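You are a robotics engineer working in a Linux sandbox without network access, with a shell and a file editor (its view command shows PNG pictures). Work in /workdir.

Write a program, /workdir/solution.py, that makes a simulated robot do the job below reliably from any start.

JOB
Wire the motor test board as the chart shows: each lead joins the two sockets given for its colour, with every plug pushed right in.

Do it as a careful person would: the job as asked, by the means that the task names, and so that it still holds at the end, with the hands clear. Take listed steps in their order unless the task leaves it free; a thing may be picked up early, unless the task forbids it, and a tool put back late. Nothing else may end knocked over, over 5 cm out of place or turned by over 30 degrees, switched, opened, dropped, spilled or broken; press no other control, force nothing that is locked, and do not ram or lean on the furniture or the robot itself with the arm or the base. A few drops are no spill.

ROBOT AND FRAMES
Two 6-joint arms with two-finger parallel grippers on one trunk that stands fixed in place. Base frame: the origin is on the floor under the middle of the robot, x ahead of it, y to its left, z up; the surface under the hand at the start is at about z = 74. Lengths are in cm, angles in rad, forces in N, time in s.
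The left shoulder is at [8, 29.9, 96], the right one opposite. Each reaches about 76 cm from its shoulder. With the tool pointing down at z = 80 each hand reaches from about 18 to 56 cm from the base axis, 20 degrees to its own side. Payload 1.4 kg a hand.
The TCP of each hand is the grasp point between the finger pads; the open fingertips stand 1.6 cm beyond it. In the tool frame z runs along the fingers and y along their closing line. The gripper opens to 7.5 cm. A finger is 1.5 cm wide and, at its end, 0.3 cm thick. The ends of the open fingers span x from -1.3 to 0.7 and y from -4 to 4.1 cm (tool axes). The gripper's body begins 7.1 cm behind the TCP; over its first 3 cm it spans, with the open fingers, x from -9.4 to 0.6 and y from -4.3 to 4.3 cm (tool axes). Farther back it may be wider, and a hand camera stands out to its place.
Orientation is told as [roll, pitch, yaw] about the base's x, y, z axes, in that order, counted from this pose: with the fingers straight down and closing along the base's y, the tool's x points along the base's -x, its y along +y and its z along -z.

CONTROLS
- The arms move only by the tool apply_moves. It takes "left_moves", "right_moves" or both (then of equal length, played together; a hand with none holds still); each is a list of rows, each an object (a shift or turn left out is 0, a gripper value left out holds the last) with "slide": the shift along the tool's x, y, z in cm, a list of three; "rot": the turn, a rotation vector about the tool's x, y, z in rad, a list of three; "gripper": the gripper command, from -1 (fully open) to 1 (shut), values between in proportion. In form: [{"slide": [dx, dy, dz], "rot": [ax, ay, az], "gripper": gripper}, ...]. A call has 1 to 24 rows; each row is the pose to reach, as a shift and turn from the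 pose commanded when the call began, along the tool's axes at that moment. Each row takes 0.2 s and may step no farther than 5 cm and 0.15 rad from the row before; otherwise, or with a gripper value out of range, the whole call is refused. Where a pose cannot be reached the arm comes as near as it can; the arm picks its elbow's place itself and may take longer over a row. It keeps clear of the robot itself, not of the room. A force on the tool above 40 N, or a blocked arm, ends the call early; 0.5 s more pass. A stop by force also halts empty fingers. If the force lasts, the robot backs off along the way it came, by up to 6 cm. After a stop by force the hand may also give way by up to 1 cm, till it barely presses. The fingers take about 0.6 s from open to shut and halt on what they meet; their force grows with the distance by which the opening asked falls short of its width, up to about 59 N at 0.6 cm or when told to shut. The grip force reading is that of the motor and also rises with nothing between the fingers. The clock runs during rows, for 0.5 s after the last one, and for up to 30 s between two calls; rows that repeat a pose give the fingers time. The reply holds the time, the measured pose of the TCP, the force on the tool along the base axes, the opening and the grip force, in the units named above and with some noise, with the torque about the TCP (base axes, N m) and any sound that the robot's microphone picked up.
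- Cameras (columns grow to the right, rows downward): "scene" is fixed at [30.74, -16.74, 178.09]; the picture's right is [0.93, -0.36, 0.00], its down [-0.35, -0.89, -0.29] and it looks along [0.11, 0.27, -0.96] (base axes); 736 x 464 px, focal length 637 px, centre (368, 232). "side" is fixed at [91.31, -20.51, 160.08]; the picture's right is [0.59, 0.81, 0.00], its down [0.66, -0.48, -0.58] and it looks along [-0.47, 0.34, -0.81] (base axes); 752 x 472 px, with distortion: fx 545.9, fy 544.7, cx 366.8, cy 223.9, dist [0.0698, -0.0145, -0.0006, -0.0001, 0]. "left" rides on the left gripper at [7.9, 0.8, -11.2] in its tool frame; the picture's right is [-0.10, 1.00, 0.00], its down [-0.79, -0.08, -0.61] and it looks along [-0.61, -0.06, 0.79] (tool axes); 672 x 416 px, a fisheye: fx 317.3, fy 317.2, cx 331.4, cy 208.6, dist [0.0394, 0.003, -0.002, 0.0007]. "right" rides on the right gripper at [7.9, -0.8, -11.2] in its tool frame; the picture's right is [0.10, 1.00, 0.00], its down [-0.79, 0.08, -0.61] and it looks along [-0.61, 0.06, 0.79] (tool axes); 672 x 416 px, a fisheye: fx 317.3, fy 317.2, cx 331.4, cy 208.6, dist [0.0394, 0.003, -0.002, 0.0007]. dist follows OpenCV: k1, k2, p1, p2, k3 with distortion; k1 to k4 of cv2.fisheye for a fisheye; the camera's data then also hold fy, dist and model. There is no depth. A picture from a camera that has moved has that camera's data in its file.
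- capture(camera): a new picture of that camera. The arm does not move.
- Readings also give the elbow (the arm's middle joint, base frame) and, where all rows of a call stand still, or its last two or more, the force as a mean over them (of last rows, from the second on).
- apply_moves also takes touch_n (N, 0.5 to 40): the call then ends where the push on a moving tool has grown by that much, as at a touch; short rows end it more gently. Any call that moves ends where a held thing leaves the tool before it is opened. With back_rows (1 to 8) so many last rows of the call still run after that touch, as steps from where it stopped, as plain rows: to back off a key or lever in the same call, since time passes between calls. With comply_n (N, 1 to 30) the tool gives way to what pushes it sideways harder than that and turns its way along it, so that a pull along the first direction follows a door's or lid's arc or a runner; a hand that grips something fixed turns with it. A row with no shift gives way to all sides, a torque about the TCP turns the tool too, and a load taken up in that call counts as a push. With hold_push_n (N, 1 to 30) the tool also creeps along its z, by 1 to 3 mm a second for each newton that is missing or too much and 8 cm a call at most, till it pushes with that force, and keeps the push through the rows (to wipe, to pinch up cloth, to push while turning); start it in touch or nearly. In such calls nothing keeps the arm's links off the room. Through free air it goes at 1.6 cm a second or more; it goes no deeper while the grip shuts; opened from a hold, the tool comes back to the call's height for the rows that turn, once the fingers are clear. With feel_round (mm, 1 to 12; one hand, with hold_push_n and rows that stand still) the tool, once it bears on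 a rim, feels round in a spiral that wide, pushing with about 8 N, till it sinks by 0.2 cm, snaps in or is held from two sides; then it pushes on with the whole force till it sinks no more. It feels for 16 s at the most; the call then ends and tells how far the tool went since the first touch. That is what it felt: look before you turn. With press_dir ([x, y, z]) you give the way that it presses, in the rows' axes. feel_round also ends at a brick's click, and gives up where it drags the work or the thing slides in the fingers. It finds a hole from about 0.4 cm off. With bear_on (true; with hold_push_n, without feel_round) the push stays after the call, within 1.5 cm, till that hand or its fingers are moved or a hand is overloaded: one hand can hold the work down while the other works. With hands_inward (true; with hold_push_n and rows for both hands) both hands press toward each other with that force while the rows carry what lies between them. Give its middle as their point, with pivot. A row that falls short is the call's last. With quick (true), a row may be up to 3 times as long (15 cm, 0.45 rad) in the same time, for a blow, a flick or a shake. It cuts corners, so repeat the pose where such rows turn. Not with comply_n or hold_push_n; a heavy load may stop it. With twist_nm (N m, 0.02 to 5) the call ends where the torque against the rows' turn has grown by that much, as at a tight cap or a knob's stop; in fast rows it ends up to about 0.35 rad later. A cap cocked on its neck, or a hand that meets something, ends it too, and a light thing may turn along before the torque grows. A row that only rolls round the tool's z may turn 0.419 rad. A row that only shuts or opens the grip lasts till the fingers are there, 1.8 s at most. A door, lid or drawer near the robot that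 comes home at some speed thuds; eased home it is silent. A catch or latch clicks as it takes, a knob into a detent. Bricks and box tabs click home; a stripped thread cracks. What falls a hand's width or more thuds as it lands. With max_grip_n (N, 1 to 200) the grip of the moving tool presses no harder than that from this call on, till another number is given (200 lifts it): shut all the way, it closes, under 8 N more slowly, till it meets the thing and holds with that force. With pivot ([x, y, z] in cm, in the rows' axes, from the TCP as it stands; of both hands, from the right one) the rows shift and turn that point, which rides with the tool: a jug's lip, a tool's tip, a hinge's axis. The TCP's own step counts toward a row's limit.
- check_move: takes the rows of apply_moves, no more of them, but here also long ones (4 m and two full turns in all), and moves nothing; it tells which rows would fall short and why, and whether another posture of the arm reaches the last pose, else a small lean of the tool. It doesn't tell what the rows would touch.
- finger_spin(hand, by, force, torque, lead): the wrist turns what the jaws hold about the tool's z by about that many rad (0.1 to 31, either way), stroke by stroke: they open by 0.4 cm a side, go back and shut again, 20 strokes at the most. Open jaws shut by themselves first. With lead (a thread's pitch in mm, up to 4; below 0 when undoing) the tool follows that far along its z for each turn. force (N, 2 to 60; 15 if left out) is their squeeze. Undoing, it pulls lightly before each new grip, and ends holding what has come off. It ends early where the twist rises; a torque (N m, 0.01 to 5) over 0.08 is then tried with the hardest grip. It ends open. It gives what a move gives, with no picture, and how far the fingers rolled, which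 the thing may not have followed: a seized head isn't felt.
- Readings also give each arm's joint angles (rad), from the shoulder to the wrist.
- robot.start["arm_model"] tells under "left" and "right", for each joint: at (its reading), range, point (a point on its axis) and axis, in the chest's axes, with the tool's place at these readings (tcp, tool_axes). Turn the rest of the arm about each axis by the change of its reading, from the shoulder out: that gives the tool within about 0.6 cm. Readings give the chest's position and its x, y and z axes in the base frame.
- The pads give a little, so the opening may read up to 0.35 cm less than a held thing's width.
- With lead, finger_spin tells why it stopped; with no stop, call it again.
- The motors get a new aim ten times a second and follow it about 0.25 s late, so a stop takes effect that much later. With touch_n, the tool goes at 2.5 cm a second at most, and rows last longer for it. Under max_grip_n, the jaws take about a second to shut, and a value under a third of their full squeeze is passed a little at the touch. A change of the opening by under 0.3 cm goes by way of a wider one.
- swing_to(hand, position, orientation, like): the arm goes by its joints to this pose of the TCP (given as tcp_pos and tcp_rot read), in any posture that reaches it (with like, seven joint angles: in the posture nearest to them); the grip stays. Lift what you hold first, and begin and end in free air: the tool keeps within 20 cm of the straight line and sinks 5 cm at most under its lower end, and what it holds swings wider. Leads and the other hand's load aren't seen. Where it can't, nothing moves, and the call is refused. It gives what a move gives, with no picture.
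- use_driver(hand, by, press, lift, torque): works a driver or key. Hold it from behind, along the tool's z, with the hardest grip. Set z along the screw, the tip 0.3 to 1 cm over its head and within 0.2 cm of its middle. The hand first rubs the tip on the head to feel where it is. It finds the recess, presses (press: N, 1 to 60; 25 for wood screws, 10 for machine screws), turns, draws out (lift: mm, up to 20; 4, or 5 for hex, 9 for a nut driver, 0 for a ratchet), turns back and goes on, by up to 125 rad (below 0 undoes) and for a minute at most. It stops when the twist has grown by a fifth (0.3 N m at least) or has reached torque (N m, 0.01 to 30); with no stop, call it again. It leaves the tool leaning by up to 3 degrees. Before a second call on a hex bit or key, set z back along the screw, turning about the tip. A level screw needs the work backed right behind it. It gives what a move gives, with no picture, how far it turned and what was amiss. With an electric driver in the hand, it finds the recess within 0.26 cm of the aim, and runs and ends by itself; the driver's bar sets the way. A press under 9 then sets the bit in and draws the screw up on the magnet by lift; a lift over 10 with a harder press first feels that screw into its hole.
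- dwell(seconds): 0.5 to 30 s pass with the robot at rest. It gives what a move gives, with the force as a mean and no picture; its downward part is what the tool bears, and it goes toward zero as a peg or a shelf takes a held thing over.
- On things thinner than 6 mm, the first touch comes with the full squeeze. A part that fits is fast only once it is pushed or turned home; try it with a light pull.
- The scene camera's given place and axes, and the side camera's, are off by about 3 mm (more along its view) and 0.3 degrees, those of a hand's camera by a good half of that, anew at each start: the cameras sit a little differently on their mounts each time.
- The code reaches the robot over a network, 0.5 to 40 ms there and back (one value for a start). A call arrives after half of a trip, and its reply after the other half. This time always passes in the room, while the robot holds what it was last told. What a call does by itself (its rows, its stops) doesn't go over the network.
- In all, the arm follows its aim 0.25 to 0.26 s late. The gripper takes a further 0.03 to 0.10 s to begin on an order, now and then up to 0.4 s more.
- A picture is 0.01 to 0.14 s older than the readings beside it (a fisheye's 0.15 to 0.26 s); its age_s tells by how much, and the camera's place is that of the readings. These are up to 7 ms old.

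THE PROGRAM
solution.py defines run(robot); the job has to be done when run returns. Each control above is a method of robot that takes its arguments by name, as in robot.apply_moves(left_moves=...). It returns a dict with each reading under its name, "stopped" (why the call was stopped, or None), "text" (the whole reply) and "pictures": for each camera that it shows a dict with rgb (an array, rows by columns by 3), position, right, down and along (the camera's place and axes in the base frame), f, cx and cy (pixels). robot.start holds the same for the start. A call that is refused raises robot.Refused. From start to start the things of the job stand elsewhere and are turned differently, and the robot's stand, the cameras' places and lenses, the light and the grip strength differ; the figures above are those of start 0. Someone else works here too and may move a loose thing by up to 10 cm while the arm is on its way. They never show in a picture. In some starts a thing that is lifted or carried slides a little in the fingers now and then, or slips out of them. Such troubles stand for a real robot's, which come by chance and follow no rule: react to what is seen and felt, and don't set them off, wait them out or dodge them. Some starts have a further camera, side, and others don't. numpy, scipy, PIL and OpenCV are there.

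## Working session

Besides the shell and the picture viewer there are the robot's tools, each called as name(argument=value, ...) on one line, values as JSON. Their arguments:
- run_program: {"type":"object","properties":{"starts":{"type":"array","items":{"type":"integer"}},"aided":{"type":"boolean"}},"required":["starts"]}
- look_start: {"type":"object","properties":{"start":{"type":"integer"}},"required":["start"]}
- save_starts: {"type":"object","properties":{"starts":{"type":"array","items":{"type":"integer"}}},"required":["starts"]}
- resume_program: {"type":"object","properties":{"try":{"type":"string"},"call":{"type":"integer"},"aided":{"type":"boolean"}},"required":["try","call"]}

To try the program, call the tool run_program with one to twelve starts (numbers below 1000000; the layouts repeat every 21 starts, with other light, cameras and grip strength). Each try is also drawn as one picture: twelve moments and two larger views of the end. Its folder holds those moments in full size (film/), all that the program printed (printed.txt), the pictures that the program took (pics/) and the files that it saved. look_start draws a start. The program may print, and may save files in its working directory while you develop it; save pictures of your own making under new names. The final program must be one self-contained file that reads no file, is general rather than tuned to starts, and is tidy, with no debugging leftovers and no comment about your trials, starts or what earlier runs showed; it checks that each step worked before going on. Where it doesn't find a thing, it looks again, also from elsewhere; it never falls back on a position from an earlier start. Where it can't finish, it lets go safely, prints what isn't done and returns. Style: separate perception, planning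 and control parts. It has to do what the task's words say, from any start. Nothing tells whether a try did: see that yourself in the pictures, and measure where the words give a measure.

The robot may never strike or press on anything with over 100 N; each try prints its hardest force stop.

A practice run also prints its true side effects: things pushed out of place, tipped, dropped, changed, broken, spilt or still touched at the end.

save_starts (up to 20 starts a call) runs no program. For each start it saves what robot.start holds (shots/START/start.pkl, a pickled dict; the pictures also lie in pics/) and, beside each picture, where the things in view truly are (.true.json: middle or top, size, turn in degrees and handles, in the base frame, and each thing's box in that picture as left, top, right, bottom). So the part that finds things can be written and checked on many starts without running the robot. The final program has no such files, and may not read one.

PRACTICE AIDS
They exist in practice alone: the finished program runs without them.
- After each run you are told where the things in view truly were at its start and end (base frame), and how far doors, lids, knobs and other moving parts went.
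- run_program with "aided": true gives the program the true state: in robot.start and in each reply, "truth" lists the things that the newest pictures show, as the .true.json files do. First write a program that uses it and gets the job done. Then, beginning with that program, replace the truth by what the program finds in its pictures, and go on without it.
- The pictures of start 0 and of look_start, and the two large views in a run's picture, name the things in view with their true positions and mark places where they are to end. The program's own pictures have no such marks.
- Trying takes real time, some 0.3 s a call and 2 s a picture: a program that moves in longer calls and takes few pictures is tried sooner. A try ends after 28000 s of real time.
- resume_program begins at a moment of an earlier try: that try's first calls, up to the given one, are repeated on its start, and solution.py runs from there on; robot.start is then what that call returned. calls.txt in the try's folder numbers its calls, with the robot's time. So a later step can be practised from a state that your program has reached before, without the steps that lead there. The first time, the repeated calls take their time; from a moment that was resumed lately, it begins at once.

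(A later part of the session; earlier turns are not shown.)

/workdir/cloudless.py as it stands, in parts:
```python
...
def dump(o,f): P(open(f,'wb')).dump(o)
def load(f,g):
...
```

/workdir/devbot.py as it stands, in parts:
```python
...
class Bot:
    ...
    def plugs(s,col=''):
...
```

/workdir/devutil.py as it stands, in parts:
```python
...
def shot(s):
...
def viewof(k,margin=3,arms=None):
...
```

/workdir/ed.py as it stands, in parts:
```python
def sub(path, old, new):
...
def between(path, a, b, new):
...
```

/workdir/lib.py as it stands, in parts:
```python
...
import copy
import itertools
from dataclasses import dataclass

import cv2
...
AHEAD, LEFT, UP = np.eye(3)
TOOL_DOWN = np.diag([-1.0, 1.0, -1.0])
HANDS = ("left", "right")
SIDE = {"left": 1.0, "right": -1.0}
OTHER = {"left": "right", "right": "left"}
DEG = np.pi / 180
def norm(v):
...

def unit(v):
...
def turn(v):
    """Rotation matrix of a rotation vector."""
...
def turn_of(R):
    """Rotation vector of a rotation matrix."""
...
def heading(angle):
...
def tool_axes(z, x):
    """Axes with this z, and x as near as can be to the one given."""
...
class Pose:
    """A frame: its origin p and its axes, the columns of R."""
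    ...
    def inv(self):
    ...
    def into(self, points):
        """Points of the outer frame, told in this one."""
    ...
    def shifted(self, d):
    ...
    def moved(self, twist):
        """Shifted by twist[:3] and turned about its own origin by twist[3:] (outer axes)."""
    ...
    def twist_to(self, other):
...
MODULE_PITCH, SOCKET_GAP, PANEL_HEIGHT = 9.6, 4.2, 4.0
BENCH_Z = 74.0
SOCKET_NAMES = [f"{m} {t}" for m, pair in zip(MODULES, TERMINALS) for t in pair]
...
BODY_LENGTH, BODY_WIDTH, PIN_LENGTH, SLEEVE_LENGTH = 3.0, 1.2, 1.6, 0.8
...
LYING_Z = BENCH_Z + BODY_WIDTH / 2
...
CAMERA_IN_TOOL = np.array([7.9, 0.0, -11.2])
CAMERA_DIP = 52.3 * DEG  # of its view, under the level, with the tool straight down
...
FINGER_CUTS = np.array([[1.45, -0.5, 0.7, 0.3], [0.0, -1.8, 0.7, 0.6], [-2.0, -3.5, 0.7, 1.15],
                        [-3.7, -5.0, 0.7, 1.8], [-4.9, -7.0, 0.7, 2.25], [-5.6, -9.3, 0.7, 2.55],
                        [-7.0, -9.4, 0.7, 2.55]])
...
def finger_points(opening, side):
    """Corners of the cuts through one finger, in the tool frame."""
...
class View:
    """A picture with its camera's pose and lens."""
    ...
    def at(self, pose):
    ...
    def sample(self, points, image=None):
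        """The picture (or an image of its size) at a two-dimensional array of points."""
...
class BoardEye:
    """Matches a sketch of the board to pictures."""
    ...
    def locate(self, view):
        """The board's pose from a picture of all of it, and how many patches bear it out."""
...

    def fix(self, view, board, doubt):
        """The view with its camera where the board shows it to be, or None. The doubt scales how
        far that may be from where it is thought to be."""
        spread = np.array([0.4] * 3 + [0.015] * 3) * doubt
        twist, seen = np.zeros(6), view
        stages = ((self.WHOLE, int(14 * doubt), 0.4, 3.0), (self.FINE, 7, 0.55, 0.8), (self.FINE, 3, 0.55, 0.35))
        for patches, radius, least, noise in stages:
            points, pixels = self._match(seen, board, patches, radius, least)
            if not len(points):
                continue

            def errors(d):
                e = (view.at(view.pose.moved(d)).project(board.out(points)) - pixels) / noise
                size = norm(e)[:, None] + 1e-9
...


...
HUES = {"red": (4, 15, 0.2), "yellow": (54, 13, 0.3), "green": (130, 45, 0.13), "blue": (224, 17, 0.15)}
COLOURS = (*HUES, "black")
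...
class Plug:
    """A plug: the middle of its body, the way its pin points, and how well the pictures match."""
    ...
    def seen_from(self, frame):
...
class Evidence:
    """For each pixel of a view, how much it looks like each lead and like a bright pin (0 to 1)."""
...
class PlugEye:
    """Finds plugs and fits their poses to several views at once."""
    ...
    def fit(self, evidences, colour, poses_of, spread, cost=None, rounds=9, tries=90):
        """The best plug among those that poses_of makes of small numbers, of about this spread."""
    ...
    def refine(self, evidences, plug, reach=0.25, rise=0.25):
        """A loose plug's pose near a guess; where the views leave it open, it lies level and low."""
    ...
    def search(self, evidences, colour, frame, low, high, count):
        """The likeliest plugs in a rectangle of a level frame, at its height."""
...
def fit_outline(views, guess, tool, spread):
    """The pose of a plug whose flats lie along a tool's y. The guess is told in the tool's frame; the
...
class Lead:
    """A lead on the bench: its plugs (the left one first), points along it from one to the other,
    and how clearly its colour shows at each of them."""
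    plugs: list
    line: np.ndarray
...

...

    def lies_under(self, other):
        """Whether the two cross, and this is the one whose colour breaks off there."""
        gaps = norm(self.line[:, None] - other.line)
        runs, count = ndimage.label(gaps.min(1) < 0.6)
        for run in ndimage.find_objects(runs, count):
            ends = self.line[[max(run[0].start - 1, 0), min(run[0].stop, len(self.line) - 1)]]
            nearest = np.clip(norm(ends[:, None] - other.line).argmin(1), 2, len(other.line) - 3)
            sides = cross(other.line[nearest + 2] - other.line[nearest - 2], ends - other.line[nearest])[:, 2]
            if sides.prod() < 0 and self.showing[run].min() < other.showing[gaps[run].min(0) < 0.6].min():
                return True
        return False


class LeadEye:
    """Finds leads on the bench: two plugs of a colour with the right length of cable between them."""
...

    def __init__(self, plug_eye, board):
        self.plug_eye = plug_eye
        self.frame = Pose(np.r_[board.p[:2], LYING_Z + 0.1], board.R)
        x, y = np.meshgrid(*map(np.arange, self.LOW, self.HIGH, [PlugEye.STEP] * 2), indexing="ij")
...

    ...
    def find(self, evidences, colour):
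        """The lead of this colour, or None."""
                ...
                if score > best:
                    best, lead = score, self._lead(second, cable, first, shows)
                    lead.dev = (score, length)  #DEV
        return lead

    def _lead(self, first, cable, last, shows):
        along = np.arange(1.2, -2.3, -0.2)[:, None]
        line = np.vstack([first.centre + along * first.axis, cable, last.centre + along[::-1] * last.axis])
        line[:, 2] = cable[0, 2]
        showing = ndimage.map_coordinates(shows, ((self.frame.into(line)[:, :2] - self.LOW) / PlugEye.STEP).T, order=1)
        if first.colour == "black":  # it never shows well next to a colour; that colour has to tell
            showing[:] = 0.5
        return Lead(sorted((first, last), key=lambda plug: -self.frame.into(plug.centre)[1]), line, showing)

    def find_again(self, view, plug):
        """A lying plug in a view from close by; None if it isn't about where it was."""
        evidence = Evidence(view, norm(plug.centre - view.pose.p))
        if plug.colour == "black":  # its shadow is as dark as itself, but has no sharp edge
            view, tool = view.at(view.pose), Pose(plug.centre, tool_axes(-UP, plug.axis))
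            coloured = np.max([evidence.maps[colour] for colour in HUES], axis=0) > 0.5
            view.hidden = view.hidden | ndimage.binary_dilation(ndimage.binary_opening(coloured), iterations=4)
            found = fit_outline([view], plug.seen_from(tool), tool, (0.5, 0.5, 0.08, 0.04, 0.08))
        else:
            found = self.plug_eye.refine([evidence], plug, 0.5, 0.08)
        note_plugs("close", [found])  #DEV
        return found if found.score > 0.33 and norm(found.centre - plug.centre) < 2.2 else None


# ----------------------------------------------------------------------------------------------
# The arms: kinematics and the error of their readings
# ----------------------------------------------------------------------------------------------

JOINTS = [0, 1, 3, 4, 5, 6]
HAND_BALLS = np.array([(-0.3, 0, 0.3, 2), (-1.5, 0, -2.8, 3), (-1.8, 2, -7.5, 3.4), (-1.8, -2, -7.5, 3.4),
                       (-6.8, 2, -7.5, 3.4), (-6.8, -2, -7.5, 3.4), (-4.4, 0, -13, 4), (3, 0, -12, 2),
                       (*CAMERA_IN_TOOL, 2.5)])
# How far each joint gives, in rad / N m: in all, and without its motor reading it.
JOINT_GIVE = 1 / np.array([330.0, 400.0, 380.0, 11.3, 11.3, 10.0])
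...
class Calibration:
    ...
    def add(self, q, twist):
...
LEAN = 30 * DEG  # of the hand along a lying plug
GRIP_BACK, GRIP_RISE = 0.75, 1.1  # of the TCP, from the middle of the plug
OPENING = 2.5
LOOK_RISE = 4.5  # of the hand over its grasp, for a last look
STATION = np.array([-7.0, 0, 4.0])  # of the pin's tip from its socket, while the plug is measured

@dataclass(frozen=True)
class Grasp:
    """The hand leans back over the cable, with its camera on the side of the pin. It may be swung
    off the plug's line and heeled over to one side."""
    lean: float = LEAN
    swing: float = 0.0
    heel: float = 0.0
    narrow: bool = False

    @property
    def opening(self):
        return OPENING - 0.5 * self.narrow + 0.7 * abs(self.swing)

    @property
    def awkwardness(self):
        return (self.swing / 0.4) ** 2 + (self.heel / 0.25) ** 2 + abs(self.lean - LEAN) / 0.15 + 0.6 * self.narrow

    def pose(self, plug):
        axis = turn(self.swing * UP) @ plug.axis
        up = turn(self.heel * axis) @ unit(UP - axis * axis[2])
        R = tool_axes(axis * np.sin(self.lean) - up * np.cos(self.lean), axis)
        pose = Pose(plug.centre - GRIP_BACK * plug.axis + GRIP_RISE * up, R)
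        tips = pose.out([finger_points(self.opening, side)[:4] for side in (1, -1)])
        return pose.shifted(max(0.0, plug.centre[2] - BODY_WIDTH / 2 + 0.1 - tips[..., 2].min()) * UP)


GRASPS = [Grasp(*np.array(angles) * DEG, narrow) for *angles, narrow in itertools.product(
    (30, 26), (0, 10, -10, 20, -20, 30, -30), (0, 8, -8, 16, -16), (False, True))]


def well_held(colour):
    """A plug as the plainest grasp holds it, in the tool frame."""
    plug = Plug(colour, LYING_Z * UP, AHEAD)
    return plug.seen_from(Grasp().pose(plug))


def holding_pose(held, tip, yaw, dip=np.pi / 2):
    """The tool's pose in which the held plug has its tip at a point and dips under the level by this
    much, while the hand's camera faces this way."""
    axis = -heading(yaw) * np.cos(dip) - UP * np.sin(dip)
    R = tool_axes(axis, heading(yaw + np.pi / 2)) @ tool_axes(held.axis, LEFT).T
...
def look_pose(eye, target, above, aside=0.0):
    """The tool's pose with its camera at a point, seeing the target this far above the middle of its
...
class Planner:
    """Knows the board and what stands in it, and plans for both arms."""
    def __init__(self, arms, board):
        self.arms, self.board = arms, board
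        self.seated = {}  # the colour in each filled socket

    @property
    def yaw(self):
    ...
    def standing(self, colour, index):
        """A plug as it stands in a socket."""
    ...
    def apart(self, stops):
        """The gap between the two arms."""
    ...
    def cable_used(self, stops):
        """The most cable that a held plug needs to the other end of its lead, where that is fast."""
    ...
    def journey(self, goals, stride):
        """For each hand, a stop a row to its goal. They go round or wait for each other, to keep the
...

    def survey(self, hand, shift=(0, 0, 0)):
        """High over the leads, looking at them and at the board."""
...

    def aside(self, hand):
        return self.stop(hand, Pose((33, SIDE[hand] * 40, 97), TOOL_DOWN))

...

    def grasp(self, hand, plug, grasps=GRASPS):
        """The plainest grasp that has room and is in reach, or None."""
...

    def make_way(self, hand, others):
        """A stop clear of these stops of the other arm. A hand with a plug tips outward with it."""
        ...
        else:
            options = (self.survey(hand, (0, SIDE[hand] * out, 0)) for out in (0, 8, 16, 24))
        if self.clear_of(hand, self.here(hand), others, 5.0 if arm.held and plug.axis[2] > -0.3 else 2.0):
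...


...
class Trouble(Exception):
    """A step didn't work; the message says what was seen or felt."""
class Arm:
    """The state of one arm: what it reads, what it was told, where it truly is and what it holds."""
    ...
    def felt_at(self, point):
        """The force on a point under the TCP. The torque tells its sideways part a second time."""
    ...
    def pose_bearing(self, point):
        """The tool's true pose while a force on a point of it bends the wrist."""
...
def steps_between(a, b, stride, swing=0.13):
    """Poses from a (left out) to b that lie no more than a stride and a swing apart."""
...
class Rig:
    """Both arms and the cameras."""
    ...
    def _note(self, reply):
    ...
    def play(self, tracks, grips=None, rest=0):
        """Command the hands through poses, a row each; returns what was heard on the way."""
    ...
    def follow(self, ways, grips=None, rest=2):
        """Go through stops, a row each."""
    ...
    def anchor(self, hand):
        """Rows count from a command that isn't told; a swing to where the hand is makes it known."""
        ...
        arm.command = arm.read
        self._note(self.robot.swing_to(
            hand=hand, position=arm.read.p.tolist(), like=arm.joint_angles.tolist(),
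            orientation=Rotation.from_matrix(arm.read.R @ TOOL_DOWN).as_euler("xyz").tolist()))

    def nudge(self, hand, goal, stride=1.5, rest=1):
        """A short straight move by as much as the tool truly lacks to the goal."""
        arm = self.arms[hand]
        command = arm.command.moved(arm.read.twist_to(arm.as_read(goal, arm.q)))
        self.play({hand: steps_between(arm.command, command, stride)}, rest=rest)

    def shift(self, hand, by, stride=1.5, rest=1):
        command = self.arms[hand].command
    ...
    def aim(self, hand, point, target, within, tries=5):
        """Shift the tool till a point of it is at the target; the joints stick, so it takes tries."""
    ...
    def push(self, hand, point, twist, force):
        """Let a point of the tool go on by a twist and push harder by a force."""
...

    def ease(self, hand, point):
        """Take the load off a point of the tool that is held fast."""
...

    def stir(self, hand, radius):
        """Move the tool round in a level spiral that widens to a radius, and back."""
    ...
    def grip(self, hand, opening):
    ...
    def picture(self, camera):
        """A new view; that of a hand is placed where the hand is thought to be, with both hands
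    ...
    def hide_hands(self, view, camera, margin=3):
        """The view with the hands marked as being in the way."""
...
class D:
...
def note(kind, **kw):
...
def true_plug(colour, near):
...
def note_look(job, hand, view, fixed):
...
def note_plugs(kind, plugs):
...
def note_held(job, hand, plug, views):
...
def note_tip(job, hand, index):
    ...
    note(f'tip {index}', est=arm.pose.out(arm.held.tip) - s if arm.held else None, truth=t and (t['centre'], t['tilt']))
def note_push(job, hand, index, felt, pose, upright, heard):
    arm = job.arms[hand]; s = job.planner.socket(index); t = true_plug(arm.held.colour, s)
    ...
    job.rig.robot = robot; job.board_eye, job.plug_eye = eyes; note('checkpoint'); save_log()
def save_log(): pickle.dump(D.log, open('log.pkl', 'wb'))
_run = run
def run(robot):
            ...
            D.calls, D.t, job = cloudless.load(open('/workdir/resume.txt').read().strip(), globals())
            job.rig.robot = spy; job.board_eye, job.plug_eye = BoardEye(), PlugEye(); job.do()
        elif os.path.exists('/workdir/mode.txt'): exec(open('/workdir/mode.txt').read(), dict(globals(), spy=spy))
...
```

View /workdir/v/a.png

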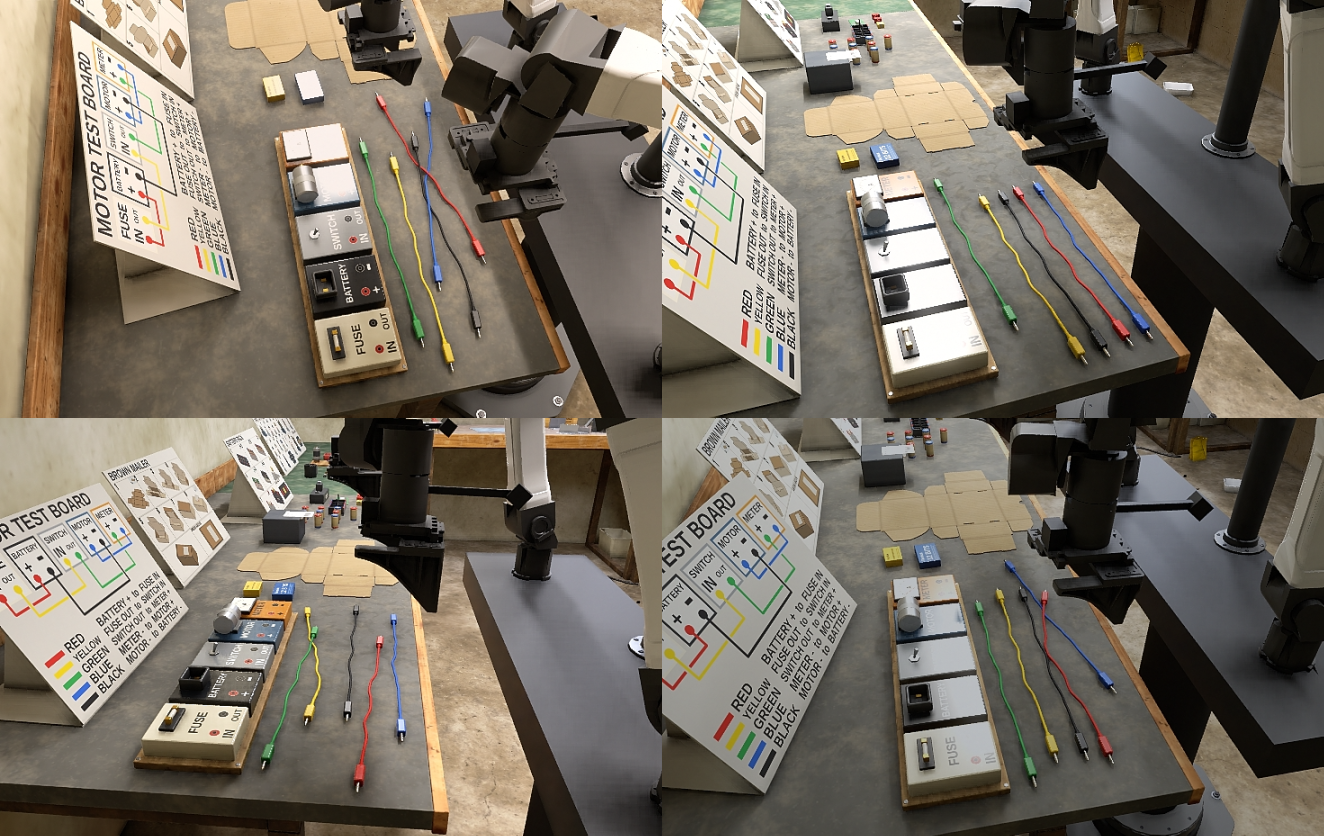

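```bash
cd /workdir; cat > /tmp/e4.py <<'E'
import sys; sys.path.insert(0,'/workdir')
from ed import *
# ---- planning
between('40_planning.py','@dataclass(frozen=True)\nclass Grasp','def well_held','''@dataclass(frozen=True)
class Grasp:
    """The hand leans back over the cable, with its camera on the side of the pin. It may be swung
    off the plug's line, heeled over to one side, opened less, or kept high enough to pass over
    another cable."""
    lean: float = LEAN
    swing: float = 0.0
    heel: float = 0.0
    narrow: bool = False
    high: bool = False

    @property
    def opening(self):
        return OPENING - 0.5 * self.narrow + 0.7 * abs(self.swing)

    @property
    def awkwardness(self):
        return ((self.swing / 0.4) ** 2 + (self.heel / 0.25) ** 2 + abs(self.lean - LEAN) / 0.15
                + 0.6 * self.narrow + 1.0 * self.high)

    def pose(self, plug):
        axis = turn(self.swing * UP) @ plug.axis
        up = turn(self.heel * axis) @ unit(UP - axis * axis[2])
        R = tool_axes(axis * np.sin(self.lean) - up * np.cos(self.lean), axis)
        pose = Pose(plug.centre - GRIP_BACK * plug.axis + GRIP_RISE * up, R)
        tips = pose.out([finger_points(self.opening, side)[:4] for side in (1, -1)])
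        lowest = max(plug.centre[2] - BODY_WIDTH / 2 + 0.1, BENCH_Z + 0.5 * self.high)
        return pose.shifted(max(0.0, lowest - tips[..., 2].min()) * UP)

    def crowding(self, pose, balls):
        """How far any of these balls comes too near the space over which the fingers close."""
        x, y, z = pose.into(balls[:, :3]).T
        low, high, thick = (np.interp(z, FINGER_CUTS[::-1, 0], FINGER_CUTS[::-1, k]) for k in (1, 2, 3))
        outside = np.c_[z - FINGER_CUTS[0, 0], 0.75 * (low - x), x - high, np.abs(y) - self.opening / 2 - thick]
        return (balls[:, 3] + 0.12 - norm(np.maximum(outside, 0))).max(initial=0.0)


GRASPS = [Grasp(*np.array(angles) * DEG, narrow, high) for *angles, narrow, high in itertools.product(
    (30, 26), (0, 10, -10, 20, -20, 30, -30), (0, 8, -8, 16, -16), (False, True), (False, True))]


''')
sub('40_planning.py','''        self.seated = {}  # the colour in each filled socket
''','''        self.seated = {}  # the colour in each filled socket
        self.leads = {}  # those last seen on the bench, by colour
''')
between('40_planning.py','    def survey(self','    def aside(','''    def survey(self, hand, lean=0.0, out=0.0):
        """High over the leads, looking at them and at the board; farther back as the hand leans."""
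        for back, height in itertools.product((29, 27, 25, 22, 19), (33, 30, 27)):
            eye = self.board.out((-back, SIDE[hand] * (15 + out), height))
            stop = self.stop(hand, look_pose(eye, eye + self.board.R @ (1, 0, -1), 45 * DEG - CAMERA_DIP + lean))
            if stop:
                return stop
        return self.aside(hand)

''')
between('40_planning.py','    def grasp(self','    def make_way(','''    def grasp(self, hand, plug):
        """The best grasp that has room and is in reach, and what speaks against it; or None."""
        balls = np.vstack([np.zeros((0, 4))] + [lead.balls() for colour, lead in self.leads.items()
                                                if colour != plug.colour])
        options = []
        for grasp in GRASPS:
            pose = grasp.pose(plug)
            room = self.room(pose, grasp.opening)
            if room > -0.1:
                options.append((grasp.awkwardness + 5 * max(0, 0.6 - room) + 8 * grasp.crowding(pose, balls),
                                grasp, pose))
        for cost, grasp, pose in sorted(options, key=lambda option: option[0]):
            if self.stop(hand, pose) and self.stop(hand, pose.shifted(LOOK_RISES[0] * UP)):
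                return grasp, cost
        return None, np.inf

    def next_picks(self, setbacks):
        """Which hand takes which plug next: both of a lead that lies free, the nearer to the board the
        better; else one plug, by which a lead is to be drawn out and laid on top."""
        options = []
        for colour, lead in self.leads.items():
            covered = sum(lead.lies_under(other) for other in self.leads.values() if other is not lead)
            costs = {(hand, i): self.grasp(hand, plug)[1] for hand in HANDS for i, plug in enumerate(lead.plugs)}
            late = 3.0 * setbacks[colour] - 0.3 * self.board.into(lead.line)[:, 0].mean()
            if len(lead.plugs) == 2:
                options.append((late + 40 * covered + costs["left", 0] + costs["right", 1],
                                dict(zip(HANDS, lead.plugs))))
            if covered or len(lead.plugs) < 2 or np.isinf(costs["left", 0] + costs["right", 1]):
                options += [(late + 25 + cost + 0.3 * lead.pull_to_free(i, self.leads.values()), {hand: lead.plugs[i]})
                            for (hand, i), cost in costs.items()]
        cost, picks = min(options, key=lambda option: option[0], default=(np.inf, None))
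        return picks if np.isfinite(cost) else None

    def laying(self, hand, aside, height, dips):
        """A stop with the held plug's tip over the bench before the board, pointing outward."""
        held = self.arms[hand].held
        for back, dip, swing in itertools.product((14, 17, 11, 20), dips, (0, 15, -15, 30)):
            tip = self.board.out((-back, SIDE[hand] * aside, height - PANEL_HEIGHT))
            stop = self.stop(hand, holding_pose(held, tip, self.yaw - SIDE[hand] * (90 - swing) * DEG, dip * DEG))
            if stop and self.room(stop.pose, OPENING, held) > 0.2:
                return stop
        return None

''')
sub('40_planning.py','LOOK_RISE = 4.5  # of the hand over its grasp, for a last look','LOOK_RISES = (4.5, 14.0)  # of the hand over its grasp, for a last look')
sub('40_planning.py','self.survey(hand, (0, SIDE[hand] * out, 0)) for out in (0, 8, 16, 24)','self.survey(hand, out=out) for out in (0, 8, 16, 24)')
# ---- leads
sub('24_leads.py','''    def lies_under(self, other):
        """Whether the two cross, and this is the one whose colour breaks off there."""
        gaps = norm(self.line[:, None] - other.line)
        runs, count = ndimage.label(gaps.min(1) < 0.6)
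''','''    def lies_under(self, other):
        return bool(self.passes_under(other))

    def pull_to_free(self, end, others):
        """How far one plug has to be drawn for the other to have come out from under these leads."""
        places = [i for other in others if other is not self for i in self.passes_under(other)]
        return max((norm(self.line[i] - self.plugs[-1 - end].centre) for i in places), default=0.0)

    def passes_under(self, other):
        """The points at which the two cross and this is the one whose colour breaks off."""
        gaps, places = norm(self.line[:, None] - other.line), []
        runs, count = ndimage.label(gaps.min(1) < 0.6)
''')
sub('24_leads.py','''                return True
        return False
''','''                places.append(run[0].start)
        return places
''')
sub('24_leads.py','''    and how clearly its colour shows at each of them."""''','''    and how clearly its colour shows at each of them. One plug may be all that was found of it."""''')
sub('24_leads.py','''                    best, lead = score, self._lead(second, cable, first, shows)
                    lead.dev = (score, length)  #DEV
        return lead

    def _lead(self, first, cable, last, shows):
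        along = np.arange(1.2, -2.3, -0.2)[:, None]
        line = np.vstack([first.centre + along * first.axis, cable, last.centre + along[::-1] * last.axis])
        line[:, 2] = cable[0, 2]
''','''                    best, lead = score, self._lead([second, first], cable, shows)
                    lead.dev = (score, length)  #DEV
        if not lead and plugs and plugs[0].score > 0.55:
            return self._lead(plugs[:1], np.zeros((0, 3)), shows)
        return lead

    def _lead(self, plugs, cable, shows):
        ends = [plug.centre + np.outer(np.arange(1.2, -2.3, -0.2), plug.axis) for plug in plugs]
        line = np.vstack([ends[0], cable] + [end[::-1] for end in ends[1:]]) * (1, 1, 0) + BENCH_Z * UP
''')
sub('24_leads.py','if first.colour == "black":  # it','if plugs[0].colour == "black":  # it')
sub('24_leads.py','sorted((first, last), key','sorted(plugs, key')
between('24_leads.py','    def find_again(',None,'''    def find_again(self, view, plug):
        """A lying plug in a view from close by: about where it was, else some way off; or None."""
        evidence = Evidence(view, norm(plug.centre - view.pose.p))
        found = self._close_fit(evidence, plug)
        if not found:
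            frame = Pose(np.r_[plug.centre[:2], LYING_Z], np.eye(3))
            fits = [self._close_fit(evidence, guess)
                    for guess in self.plug_eye.search([evidence], plug.colour, frame, (-12, -12), (12, 12), 5)]
            found = max((fit for fit in fits if fit and fit.score > 0.42), key=lambda fit: fit.score, default=None)
        return found

    def _close_fit(self, evidence, guess):
        if guess.colour == "black":  # its shadow is as dark as itself, but has no sharp edge
            view, tool = evidence.view.at(evidence.view.pose), Pose(guess.centre, tool_axes(-UP, guess.axis))
            coloured = ndimage.binary_opening(np.max([evidence.maps[colour] for colour in HUES], axis=0) > 0.5)
            view.hidden = view.hidden | ndimage.binary_dilation(coloured, iterations=4)
            plug = fit_outline([view], guess.seen_from(tool), tool, (0.5, 0.5, 0.08, 0.04, 0.08))
            plug.score *= not view.sample(plug.centre[None, None], coloured.astype(np.uint8)).any()
        else:
            plug = self.plug_eye.refine([evidence], guess, 0.5, 0.08)
        note_plugs("close", [plug])  #DEV
        return plug if plug.score > 0.36 and norm(plug.centre - guess.centre) < 2.2 else None
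''')
# ---- control
sub('50_control.py','''        self._note(self.robot.swing_to(
            hand=hand, position=arm.read.p.tolist(), like=arm.joint_angles.tolist(),
            orientation=Rotation.from_matrix(arm.read.R @ TOOL_DOWN).as_euler("xyz").tolist()))
''','''        try:
            self._note(self.robot.swing_to(
                hand=hand, position=arm.read.p.tolist(), like=arm.joint_angles.tolist(),
                orientation=Rotation.from_matrix(arm.read.R @ TOOL_DOWN).as_euler("xyz").tolist()))
        except self.robot.Refused:
            self._note(self.robot.dwell(seconds=0.5))
''')
sub('50_control.py','''    def ease(self''','''    def drive(self, hand, point, axes, rise, harder):
        """One step up or down of a point that runs in a guide: the tool is turned back to these axes
        and gives way to the side load."""
        arm = self.arms[hand]
        twist = np.r_[rise * UP, 0.5 * turn_of(axes @ arm.pose_bearing(point).R.T)]
        return self.push(hand, point, twist,
                         0.7 * np.clip(arm.felt_at(point), -4, 4) * (1, 1, 0) + np.sign(rise) * harder * UP)

    def ease(self''')
sub('10_geometry.py','import itertools\n','import itertools\nfrom collections import Counter\n')
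E
python3 /tmp/e4.py; cat > src/60_skills.py <<'E'


# ----------------------------------------------------------------------------------------------
# Control: what the hands can do with a plug
# ----------------------------------------------------------------------------------------------

HOME_FORCE, MOST_FORCE = 11.5, 19.0  # on a plug that has snapped in, and on one that hasn't


class Skills:
    """Each of these checks its own result, and raises Trouble where that isn't right."""

    def __init__(self, rig, board_eye, board):
        self.rig, self.arms, self.board_eye = rig, rig.arms, board_eye
        self.lead_eye = LeadEye(board)
        self.planner = Planner(self.arms, board)
        self.yaws = {}  # the way the hand faced at each socket that it filled
        self.in_socket = {}  # for a hand whose plug may stick in a socket, which one

    def look(self, hand):
        """A view from a hand, and whether the board in it told where that hand is."""
        arm, view = self.arms[hand], self.rig.hide_hands(self.rig.picture(hand), hand)
        for doubt in (1.2, 3.0) if arm.calibration.latest else (3.0, 5.0):
            fixed = self.board_eye.fix(view, self.planner.board, doubt)
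            if fixed:
                arm.calibration.add(arm.q, arm.read.twist_to(fixed.pose * arm.mount.inv()))
                break
        note_look(self, hand, view, fixed)  #DEV
        return fixed or view, fixed is not None

    def travel(self, goals, grips=None, stride=3.5):
        ways = self.planner.journey(goals, stride) if all(goals.values()) else None
        if not ways:
            raise Trouble("there is no free way for the hands")
        self.rig.follow(ways, grips)
        for hand, arm in self.arms.items():
            if arm.held and arm.opening < 0.2:
                raise Trouble(f"the {hand} hand has lost the {arm.held.colour} plug")

    def survey(self, lean, out=0.0):
        """A look at the bench from both hands."""
        self.travel({hand: self.planner.survey(hand, lean, out) for hand in HANDS}, {hand: OPENING for hand in HANDS})
        return [self.look(hand) for hand in HANDS]

    def grasp_of(self, hand, plug):
        grasp, _ = self.planner.grasp(hand, plug)
        if not grasp:
            raise Trouble(f"the {hand} hand has no room to take the {plug.colour} plug")
        return grasp

    def come_over(self, hand, plug):
        """Bring a hand over a lying plug; returns the plug as it is seen from there."""
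        planner = self.planner
        for _ in range(4):
            grasp = self.grasp_of(hand, plug)
            low, *stops = (planner.stop(hand, grasp.pose(plug).shifted(rise * UP)) for rise in (0, *LOOK_RISES))
            stops = [stop for stop in stops if stop]
            for stop in stops:
                self.travel({hand: stop, OTHER[hand]: planner.make_way(OTHER[hand], [low, stops[0], stop])},
                            {hand: grasp.opening})
                view, fixed = self.look(hand)
                found = self.lead_eye.find_again(view, plug)
                if found and fixed:
                    break
            if not found:
                break
            before, plug = plug, found
            if norm(plug.centre - before.centre) < 1.5 and plug.axis @ before.axis > np.cos(14 * DEG):
                return plug
            if norm(plug.centre - before.centre) > 3.0 and not self.arms[OTHER[hand]].held:
                break
        raise Trouble(f"the {plug.colour} plug isn't where it was")

    def close_on(self, hand, plug):
        arm = self.arms[hand]
        self.rig.grip(hand, 0)
        held = plug.seen_from(arm.pose)
        note("held", opening=arm.opening, centre=held.centre, axis=held.axis)  #DEV
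        if 0.85 < arm.opening < 1.35:
            arm.held = Plug(plug.colour, held.centre * (1, 0, 1), unit(held.axis * (1, 0, 1)))
        return arm.held

    def pick(self, hand, plug):
        """Take a plug from the bench."""
        arm, rig = self.arms[hand], self.rig
        for _ in range(2):
            plug = self.come_over(hand, plug)
            grasp = self.grasp_of(hand, plug)
            pose = grasp.pose(plug)
            rig.nudge(hand, pose.shifted(1.6 * UP), stride=2.0, opening=grasp.opening)
            rig.aim(hand, np.zeros(3), pose.p + 1.6 * UP, 0.15, 2)
            rig.aim(hand, np.zeros(3), pose.p, 0.12, 2)
            note("grasp", grasp=grasp, error=pose.twist_to(arm.pose))  #DEV
            if self.close_on(hand, plug):
                rig.shift(hand, 2.5 * UP - 0.7 * plug.axis)
                if arm.opening > 0.85:
                    return
            print(f"the {hand} fingers closed to {arm.opening:.1f} cm, which isn't a plug's width")
            rig.grip(hand, grasp.opening)
            arm.held = None
            rig.shift(hand, 3 * UP)
        raise Trouble(f"the {hand} hand got no hold of the {plug.colour} plug")

    def measure(self, hand):
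        """Find how the plug sits in the fingers, by the cameras of both hands."""
        arm = self.arms[hand]
        views = {camera: self.look(camera)[0] for camera in HANDS}
        views[hand].hidden = np.zeros_like(views[hand].hidden)
        views[OTHER[hand]] = self.rig.hide_hands(views[OTHER[hand]], OTHER[hand], 1)
        plug = max((fit_outline(list(views.values()), arm.held, arm.pose, spread)
                    for spread in ((0.3, 0.15, 0.3, 0.1, 0.01), (0.6, 0.15, 0.5, 0.22, 0.01))),
                   key=lambda plug: plug.score)
        note_held(self, hand, plug, views)  #DEV
        if plug.score < 0.25:
            raise Trouble(f"the {plug.colour} plug can't be made out in the {hand} hand")
        arm.held = plug.seen_from(arm.pose)

    def approach(self, hand, held, index):
        approach = self.planner.approach(hand, held, index)
        if not approach:
            raise Trouble(f"the {hand} hand can't bring the {held.colour} plug to {SOCKET_NAMES[index]}")
        return approach

    def hover(self, hand, index, yaw):
        """Set the pin's tip just over a socket, by eye."""
        arm, rig, socket = self.arms[hand], self.rig, self.planner.socket(index)
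        rig.nudge(hand, holding_pose(arm.held, socket + 2.0 * UP, yaw), stride=2.0, rest=2)
        self.look(hand)
        rig.nudge(hand, holding_pose(arm.held, socket + 0.7 * UP, yaw))
        for _ in range(3):
            rig.aim(hand, arm.held.tip, socket + 0.7 * UP, 0.1, 3)
            self.look(hand)
            note_tip(self, hand, index)  #DEV
            if norm((arm.pose.out(arm.held.tip) - socket)[:2]) < 0.2:
                break
        rig.aim(hand, arm.held.tip, socket + 0.2 * UP, 0.09, 4)
        note_tip(self, hand, index)  #DEV

    def press(self, hand, index):
        """Push the plug in by steps, upright and free of side load; whether it snapped home."""
        arm, heard, stirs = self.arms[hand], "", 0
        upright, tip, socket = arm.pose.R, arm.held.tip, self.planner.socket(index)
        self.in_socket[hand] = index
        self.rig.shift(hand, -0.6 * UP, stride=0.3, rest=2)
        for _ in range(22):
            force, depth = arm.felt_at(tip)[2], (socket - arm.pose_bearing(tip).out(tip))[2]
            note_push(self, hand, index, upright, heard)  #DEV
            on_rim = force > 2.5 and depth < 0.3
            if force > (HOME_FORCE if "snap" in heard else MOST_FORCE) or (force > 7 and depth < 0.45):
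                break
            if not stirs and "snap" not in heard and (on_rim or force > HOME_FORCE + 2.5):
                heard, stirs = heard + self.rig.stir(hand, 0.45 if on_rim else 0.25), 1
            else:
                heard += self.rig.drive(hand, tip, upright, -0.2, 0.7 + 0.08 * force)
        self.rig.ease(hand, tip)
        note_push(self, hand, index, upright, heard)  #DEV
        return "snap" in heard

    def pull(self, hand):
        """Draw the held plug straight out of its socket."""
        arm, socket = self.arms[hand], self.planner.socket(self.in_socket[hand])
        upright, tip = arm.pose.R, arm.held.tip
        for _ in range(20):
            note_push(self, hand, self.in_socket[hand], upright, "")  #DEV
            if (arm.pose_bearing(tip).out(tip) - socket)[2] > 0.3:
                del self.in_socket[hand]
                return self.rig.shift(hand, 1.5 * UP)
            if arm.felt_at(tip)[2] < -MOST_FORCE:
                break
            self.rig.drive(hand, tip, upright, 0.35, 1.2)
        self.rig.ease(hand, tip)
        raise Trouble(f"the {arm.held.colour} plug doesn't come out of its socket")

    def leave(self, hand):
        """Let go of a plug that stands in a socket, and draw back."""
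        arm, index = self.arms[hand], self.in_socket.pop(hand)
        self.planner.seated[index], arm.held = arm.held.colour, None
        self.rig.grip(hand, OPENING)
        self.rig.shift(hand, -7 * heading(self.yaws[index]) + 2 * UP, stride=2.0, rest=2)

    def plug_in(self, hand, index):
        """Put the held plug in a socket, right home, and let go."""
        arm = self.arms[hand]
        for _ in range(3):
            self.travel(self.approach(hand, arm.held, index)[1], stride=2.5)
            self.measure(hand)
            self.yaws[index], _ = self.approach(hand, arm.held, index)
            self.hover(hand, index, self.yaws[index])
            if self.press(hand, index):
                self.leave(hand)
                note_seat(self, hand, index, self.look(hand)[0])  #DEV
                return
            print(f"the {arm.held.colour} plug didn't snap into {SOCKET_NAMES[index]}")
            self.pull(hand)
        raise Trouble(f"the {arm.held.colour} plug won't go into {SOCKET_NAMES[index]}")

    def unplug(self, hand, index):
        """Take hold of a plug in a socket and draw it out."""
        arm, rig, planner = self.arms[hand], self.rig, self.planner
        plug, held = planner.standing(planner.seated[index], index), well_held(planner.seated[index])
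        self.yaws[index], stops = self.approach(hand, held, index)
        self.travel(stops, {hand: OPENING}, stride=2.5)
        self.look(hand)
        pose, back = holding_pose(held, plug.tip + 0.15 * UP, self.yaws[index]), -heading(self.yaws[index])
        rig.nudge(hand, pose.shifted(3.5 * back + 1.0 * UP), stride=2.0, rest=2)
        self.look(hand)
        rig.nudge(hand, pose.shifted(2.0 * back + 0.2 * UP))
        rig.aim(hand, np.zeros(3), pose.p, 0.12, 3)
        if not self.close_on(hand, plug):
            rig.grip(hand, OPENING)
            rig.shift(hand, 7 * back + 2 * UP, stride=2.0)
            raise Trouble(f"the {hand} hand got no hold of the plug in {SOCKET_NAMES[index]}")
        self.in_socket[hand] = index
        del planner.seated[index]
        self.pull(hand)

    def lay_down(self):
        """Lay the lead that the hands hold on the bench, along the board. Held by one end, it is
        first lifted till it hangs free."""
        planner, hands = self.planner, [hand for hand in HANDS if self.arms[hand].held]
        if len(hands) == 1:
            hand, = hands
            low = planner.laying(hand, 21, 3.0, (15, 30))
            high = next(filter(None, (planner.laying(hand, aside, height, (0, -25, 20))
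                                      for height in (31, 27, 22) for aside in (2, 8, 14))), None)
            way = planner.make_way(OTHER[hand], [stop for stop in (low, high) if stop])
            self.travel({hand: high, OTHER[hand]: way}, stride=2.0)
            note_lay(self)  #DEV
        for height in (3.0, 0.6):
            self.travel({hand: planner.laying(hand, 21, height, (15, 30, 45)[len(hands) - 1:]) for hand in hands},
                        stride=2.0)
        for hand in hands:
            self.arms[hand].held = None
        self.rig.play({}, {hand: OPENING for hand in hands}, rest=2)
        self.rig.play({hand: [self.arms[hand].command.shifted(rise * UP) for rise in (2, 4, 6)] for hand in hands})
E
cat > src/70_job.py <<'E'


# ----------------------------------------------------------------------------------------------
# The job
# ----------------------------------------------------------------------------------------------

CHART = {"red": (0, 2), "yellow": (1, 4), "green": (5, 8), "blue": (6, 9), "black": (3, 7)}
SURVEY_LEANS = (-7 * DEG, 14 * DEG)
MOST_SETBACKS = 14


class Job:
    def __init__(self, robot):
        self.rig = Rig(robot)
        self.arms = self.rig.arms
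        self.skills = self.planner = None
        self.chart = CHART  # for each colour its two sockets, the left one first
        self.setbacks = Counter()
        self.colour = None  # of the lead in work

    def find_board(self):
        """Find the board with the fixed cameras; the hands' cameras have to bear that out."""
        eye, pictures = BoardEye(), self.rig.robot.start["pictures"]
        fixed = [camera for camera in pictures if camera not in HANDS]
        views = [View(pictures[camera]) for camera in fixed]
        for hand in HANDS:
            self.rig.anchor(hand)
        for attempt in range(4):
            self.skills = Skills(self.rig, eye, eye.agree(views))
            self.planner = self.skills.planner
            note("board", board=self.planner.board.p)  #DEV
            looks = self.skills.survey(SURVEY_LEANS[1], 5.0 * attempt)
            if any(placed for _, placed in looks):
                return
            views = [view for view, _ in looks] + [self.rig.picture(camera) for camera in fixed]
        raise Trouble("the board wasn't found")

    def unwired(self):
        seated = self.planner.seated if self.planner else {}
        return [colour for colour in COLOURS if list(seated.values()).count(colour) < 2]

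    def find_leads(self):
        """Find the leads that are still to be wired; look from elsewhere while one is missing."""
        evidences = []
        for out in (0.0, 9.0, -4.0):
            for lean in SURVEY_LEANS:
                evidences += [Evidence(view, 40) for view, _ in self.skills.survey(lean, out)]
            leads = {colour: self.skills.lead_eye.find(evidences, colour) for colour in self.unwired()}
            if all(lead and len(lead.plugs) == 2 for lead in leads.values()):
                break
        self.planner.leads = {colour: lead for colour, lead in leads.items() if lead}

    def wire_next(self):
        self.find_leads()
        picks = self.planner.next_picks(self.setbacks)
        if not picks:
            raise Trouble("no lead was found that a hand can take")
        note("next", picks={hand: plug.colour for hand, plug in picks.items()})  #DEV
        for hand, plug in picks.items():
            self.colour = plug.colour
            self.skills.pick(hand, plug)
        if len(picks) == 1:
            self.setbacks[self.colour] += 1
            return self.skills.lay_down()
        for hand, index in zip(HANDS, self.chart[self.colour]):
            self.skills.plug_in(hand, index)

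    def clear_up(self):
        """After a setback: get the lead in work back on the bench, and both hands empty."""
        skills, seated = self.skills, self.planner.seated
        for hand, arm in self.arms.items():
            if arm.opening < 0.2 and hand in skills.in_socket:
                skills.leave(hand)
            elif arm.opening < 0.2:
                arm.held = None
            elif hand in skills.in_socket:
                skills.pull(hand)
        for colour in self.unwired():
            for hand, index in zip(HANDS, self.chart[colour]):
                if index in seated:
                    skills.unplug(hand, index)
        if any(arm.held for arm in self.arms.values()):
            skills.lay_down()

    def do(self):
        if not self.planner:  #DEV
            self.find_board()
        while self.unwired() and sum(self.setbacks.values()) < MOST_SETBACKS:
            checkpoint(self)  #DEV
            try:
                self.clear_up()
                self.wire_next()
            except Trouble as trouble:
                print(f"Setback: {trouble}")
                note("TROUBLE", what=trouble)  #DEV
                self.setbacks[self.colour] += 1
        self.skills.survey(SURVEY_LEANS[1])


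def run(robot):
    Job(robot).do()
E
rm src/60_job.py; cat > /tmp/e5.py <<'E'
import sys; sys.path.insert(0,'/workdir')
from ed import *
sub('24_leads.py','''    def __init__(self, plug_eye, board):
        self.plug_eye = plug_eye
''','''    def __init__(self, board):
        self.plug_eye = PlugEye()
''')
sub('50_control.py','''    def nudge(self, hand, goal, stride=1.5, rest=1):''','''    def nudge(self, hand, goal, stride=1.5, rest=1, opening=None):''')
sub('50_control.py','''        self.play({hand: steps_between(arm.command, command, stride)}, rest=rest)

    def shift''','''        self.play({hand: steps_between(arm.command, command, stride)}, {hand: opening}, rest)

    def shift''')
sub('21_board.py','''    def fix(self, view''','''    def agree(self, views):
        """The board's pose from several views: the mean of those that are near the best."""
        found = [self.locate(view) for view in views]
        best = max(found, key=lambda item: item[1])[0]
        twists = np.array([best.twist_to(board) for board, _ in found])
        weights = np.array([support + 0.1 for _, support in found]) * (norm(twists[:, :3]) < 3)
        return best.moved(weights @ twists / weights.sum())

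    def fix(self, view''')
between('90_dev.py','def note_push(','def save_log','''def note_push(job, hand, index, upright, heard):
    arm = job.arms[hand]; s = job.planner.socket(index); t = true_plug(arm.held.colour, s); tip = arm.held.tip; pose = arm.pose_bearing(tip)
    note('push', F=arm.force.round(1), felt=arm.felt_at(tip).round(1), tip=pose.out(tip) - s, rot=np.degrees(turn_of(pose.R @ upright.T)).round(1), heard=heard, truth=t and (t['centre'], t['tilt']))
def note_seat(job, hand, index, view):
    plug = job.planner.standing(job.planner.seated[index], index); tool = Pose(plug.centre, tool_axes(heading(job.yaws[index]), UP))
    p = fit_outline([view], plug.seen_from(tool), tool, (0.3, 0.1, 0.02, 0.01, 0.02)); t = true_plug(plug.colour, plug.centre)
    note(f'SEAT {index} {plug.colour}', s=p.score, d=p.centre - plug.centre, truth=t and (t['centre'], t['tilt']))
def note_lay(job): job.rig.picture('scene'); job.rig.picture('side')
def checkpoint(job):
    robot = job.rig.robot; job.rig.robot = None; s = job.skills; eyes = s.board_eye, s.lead_eye; s.board_eye = s.lead_eye = None
    import cloudless
    cloudless.dump((D.calls, D.t, job), f'ck_{D.calls}.pkl')
    job.rig.robot = robot; s.board_eye, s.lead_eye = eyes; note('checkpoint'); save_log()
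''')
sub('90_dev.py','job.board_eye, job.plug_eye = BoardEye(), PlugEye(); job.do()','job.skills.board_eye, job.skills.lead_eye = BoardEye(), LeadEye(job.planner.board); job.do()')
E
python3 /tmp/e5.py; rm -f mode.txt; python3 build.py; cat > /tmp/t12.py <<'E'
import sys; sys.path.insert(0,'/workdir')
from devutil import *
import lib; lib.LOGF=open('/dev/null','w')
B={0:(54.5,11.5),1:(49.5,1.5),3:(54.5,-3.5),4:(49.5,6.5),6:(49.5,-3.5),8:(44.5,6.5),11:(44.5,11.5),13:(44.5,-3.5),15:(54.5,-8.5),16:(49.5,11.5)}
for s in B:
    d,_=shot(s); arms={h:Arm(h,d) for h in HANDS}; P=Planner(arms,Pose([*B[s],78],np.eye(3))); o=''
    for lean in SURVEY_LEANS:
        st={h:P.survey(h,lean) for h in HANDS}; o+=' '.join(str(P.board.into(st[h].pose.out(CAMERA_IN_TOOL)).round()[[0,2]]) for h in HANDS)+' gap%.0f | '%P.apart(st)
    for h in HANDS:
        arms[h].held=well_held('red')
        hi=next(filter(None,(P.laying(h,a,z,(0,-25,20)) for z in (31,27,22) for a in (2,8,14))),None); lo=P.laying(h,21,.6,(15,30))
        o+=h+' '+' '.join(str(P.board.into(x.pose.out(arms[h].held.tip)).round())+str((x.pose.R@arms[h].held.axis).round(1)) if x else 'NONE' for x in (hi,lo))
    both={h:P.laying(h,21,.6,(30,45)) for h in HANDS}; print(s,o,'both %.1f %.1f'%(P.apart(both),P.cable_used(both)))
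for r in sorted(glob.glob('/workdir/runs/017*'))+['018_start37']:
    L,K=looks(os.path.basename(r)); ks=list(K.values()); b=ks[0]['board']; d,_=shot(int(r.split('start')[1])); P=Planner({h:Arm(h,d) for h in HANDS},b)
    E=LeadEye(b); ev=[Evidence(viewof(q),40) for q in ks[:2]]; P.leads={c:E.find(ev,c) for c in COLOURS}; o=''; t=time.time()
    while P.leads:
        pk=P.next_picks(Counter()); c=list(pk.values())[0].colour; o+=f' | {c}'
        for h,p in pk.items():
            g,cost=P.grasp(h,p); o+=f' {h[0]}{cost:.1f}'+(f'({np.degrees([g.lean,g.swing,g.heel]).round().astype(int)}{"N"*g.narrow}{"H"*g.high})' if cost>.1 else '')
        del P.leads[c]
    print(r[-7:],'%.0fs'%(time.time()-t),o)
E
python3 /tmp/t12.py
```

```text
1837 lines
0 [-29.  33.] [-29.  30.] gap16 | [-29.  33.] [-29.  33.] gap16 | left [-17.   2.  18.][ 0.2  0.9 -0.3] [-14.  21.  -3.][-0.   1.  -0.3]right NONE [-14. -21.  -3.][-0.  -1.  -0.3] both 13.2 33.2
1 [-29.  33.] [-29.  33.] gap15 | [-29.  33.] [-29.  33.] gap15 | left [-17.   8.  18.][ 0.2  0.9 -0.3] [-14.  21.  -3.][-0.   1.  -0.3]right [-14. -14.  18.][ 0.2 -0.9 -0.3] [-14. -21.  -3.][-0.  -1.  -0.3] both 12.4 33.2
3 [-29.  33.] [-29.  33.] gap15 | [-29.  33.] [-29.  33.] gap15 | left [-20.  14.  18.][ 0.2  0.9 -0.3] [-14.  21.  -3.][-0.   1.  -0.3]right [-20.  -8.  18.][ 0.2 -0.9 -0.3] [-14. -21.  -3.][-0.  -1.  -0.3] both 12.9 33.2
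4 [-29.  33.] [-29.  33.] gap15 | [-29.  33.] [-29.  33.] gap15 | left [-20.   2.  18.][ 0.2  0.9 -0.3] [-14.  21.  -3.][-0.   1.  -0.3]right [-20. -14.  18.][ 0.2 -0.9 -0.3] [-14. -21.  -3.][-0.  -1.  -0.3] both 12.6 33.2
6 [-29.  33.] [-29.  33.] gap15 | [-29.  33.] [-29.  33.] gap15 | left [-14.  14.  18.][ 0.2  0.9 -0.3] [-14.  21.  -3.][-0.   1.  -0.3]right [-14.  -8.  18.][ 0.2 -0.9 -0.3] [-14. -21.  -3.][-0.  -1.  -0.3] both 12.5 33.2
8 [-29.  33.] [-29.  33.] gap14 | [-29.  33.] [-29.  33.] gap14 | left [-14.   2.  18.][ 0.2  0.9 -0.3] [-14.  21.  -3.][-0.   1.  -0.3]right [-17. -14.  18.][ 0.2 -0.9 -0.3] [-14. -21.  -3.][-0.  -1.  -0.3] both 12.1 33.2
11 [-29.  33.] [-29.  33.] gap15 | [-29.  33.] [-29.  33.] gap15 | left [-14.   2.  18.][-0.   0.9 -0.3] [-14.  21.  -3.][-0.   1.  -0.3]right NONE [-14. -21.  -3.][-0.  -1.  -0.3] both 12.6 33.2
13 [-29.  33.] [-29.  33.] gap14 | [-29.  33.] [-29.  33.] gap14 | left [-14.  14.  18.][ 0.2  0.9 -0.3] [-14.  21.  -3.][-0.   1.  -0.3]right [-20.  -2.  18.][ 0.2 -0.9 -0.3] [-14. -21.  -3.][-0.  -1.  -0.3] both 12.0 33.2
15 [-29.  30.] [-29.  33.] gap16 | [-29.  33.] [-29.  33.] gap15 | left NONE [-14.  21.  -3.][-0.   1.  -0.3]right [-20.  -2.  18.][ 0.2 -0.9 -0.3] [-14. -21.  -3.][-0.  -1.  -0.3] both 13.1 33.2
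16 [-29.  33.] [-29.  33.] gap15 | [-29.  33.] [-29.  33.] gap15 | left [-14.   2.  18.][ 0.2  0.9 -0.3] [-14.  21.  -3.][-0.   1.  -0.3]right NONE [-14. -21.  -3.][-0.  -1.  -0.3] both 12.9 33.2
start22 16s  | green l0.0 r0.3([30  0 -8]) | blue l0.0 r0.0 | yellow l0.0 r0.0 | black l0.0 r0.0 | red l0.0 r0.0
start24 31s  | red l1.1([ 30 -20  -8]) r0.0 | yellow l0.0 r0.0 | green l0.2([ 30 -10   0]) r2.3([30  0  8]N) | black l0.0 r0.0 | blue l0.0 r0.0
start30 20s  | green l0.9([ 30 -10   0]N) r0.8([30 10  0]N) | yellow l0.0 r0.3([30  0  8]) | blue l1.1([ 30 -20  -8]) r0.0 | black l0.0 r0.0 | red l0.0 r0.0
start31 24s  | black l0.0 r0.0 | yellow l0.0 r0.0 | green l0.2([ 30 -10   0]) r1.2([30 10  8]N) | red l0.0 r0.0 | blue l0.0 r0.0
start32 27s  | green l0.9([ 30 -10   0]N) r0.2([30 10  0]) | yellow l0.0 r0.0 | red l0.0 r0.0 | black l0.0 r0.0 | blue l0.0 r0.0
start34 24s  | green l0.2([ 30 -10   0]) r0.6([30 10  0]) | yellow l0.0 r0.0 | black l0.0 | red l0.0 r0.0 | blue l0.0 r0.0
start36 29s  | green l0.7([ 30 -10   0]) r0.7([30  0  8]) | black l0.5([ 30 -10  -8]) r0.0 | yellow l0.5([ 30 -10  -8]) r2.2([30  0  8]N) | red l0.0 r0.0 | blue l0.0 r0.0Traceback (most recent call last):
  File "/tmp/t12.py", line 15, in <module>
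    L,K=looks(os.path.basename(r)); ks=list(K.values()); b=ks[0]['board']; d,_=shot(int(r.split('start')[1])); P=Planner({h:Arm(h,d) for h in HANDS},b)
                                                                               ~~~~^^^^^^^^^^^^^^^^^^^^^^^^^^
  File "/workdir/devutil.py", line 28, in shot
    d=pickle.load(open(f'/workdir/shots/{s}/start.pkl','rb')); th={}
                  ~~~~^^^^^^^^^^^^^^^^^^^^^^^^^^^^^^^^^^^^^^
FileNotFoundError: [Errno 2] No such file or directory: '/workdir/shots/40/start.pkl'
```

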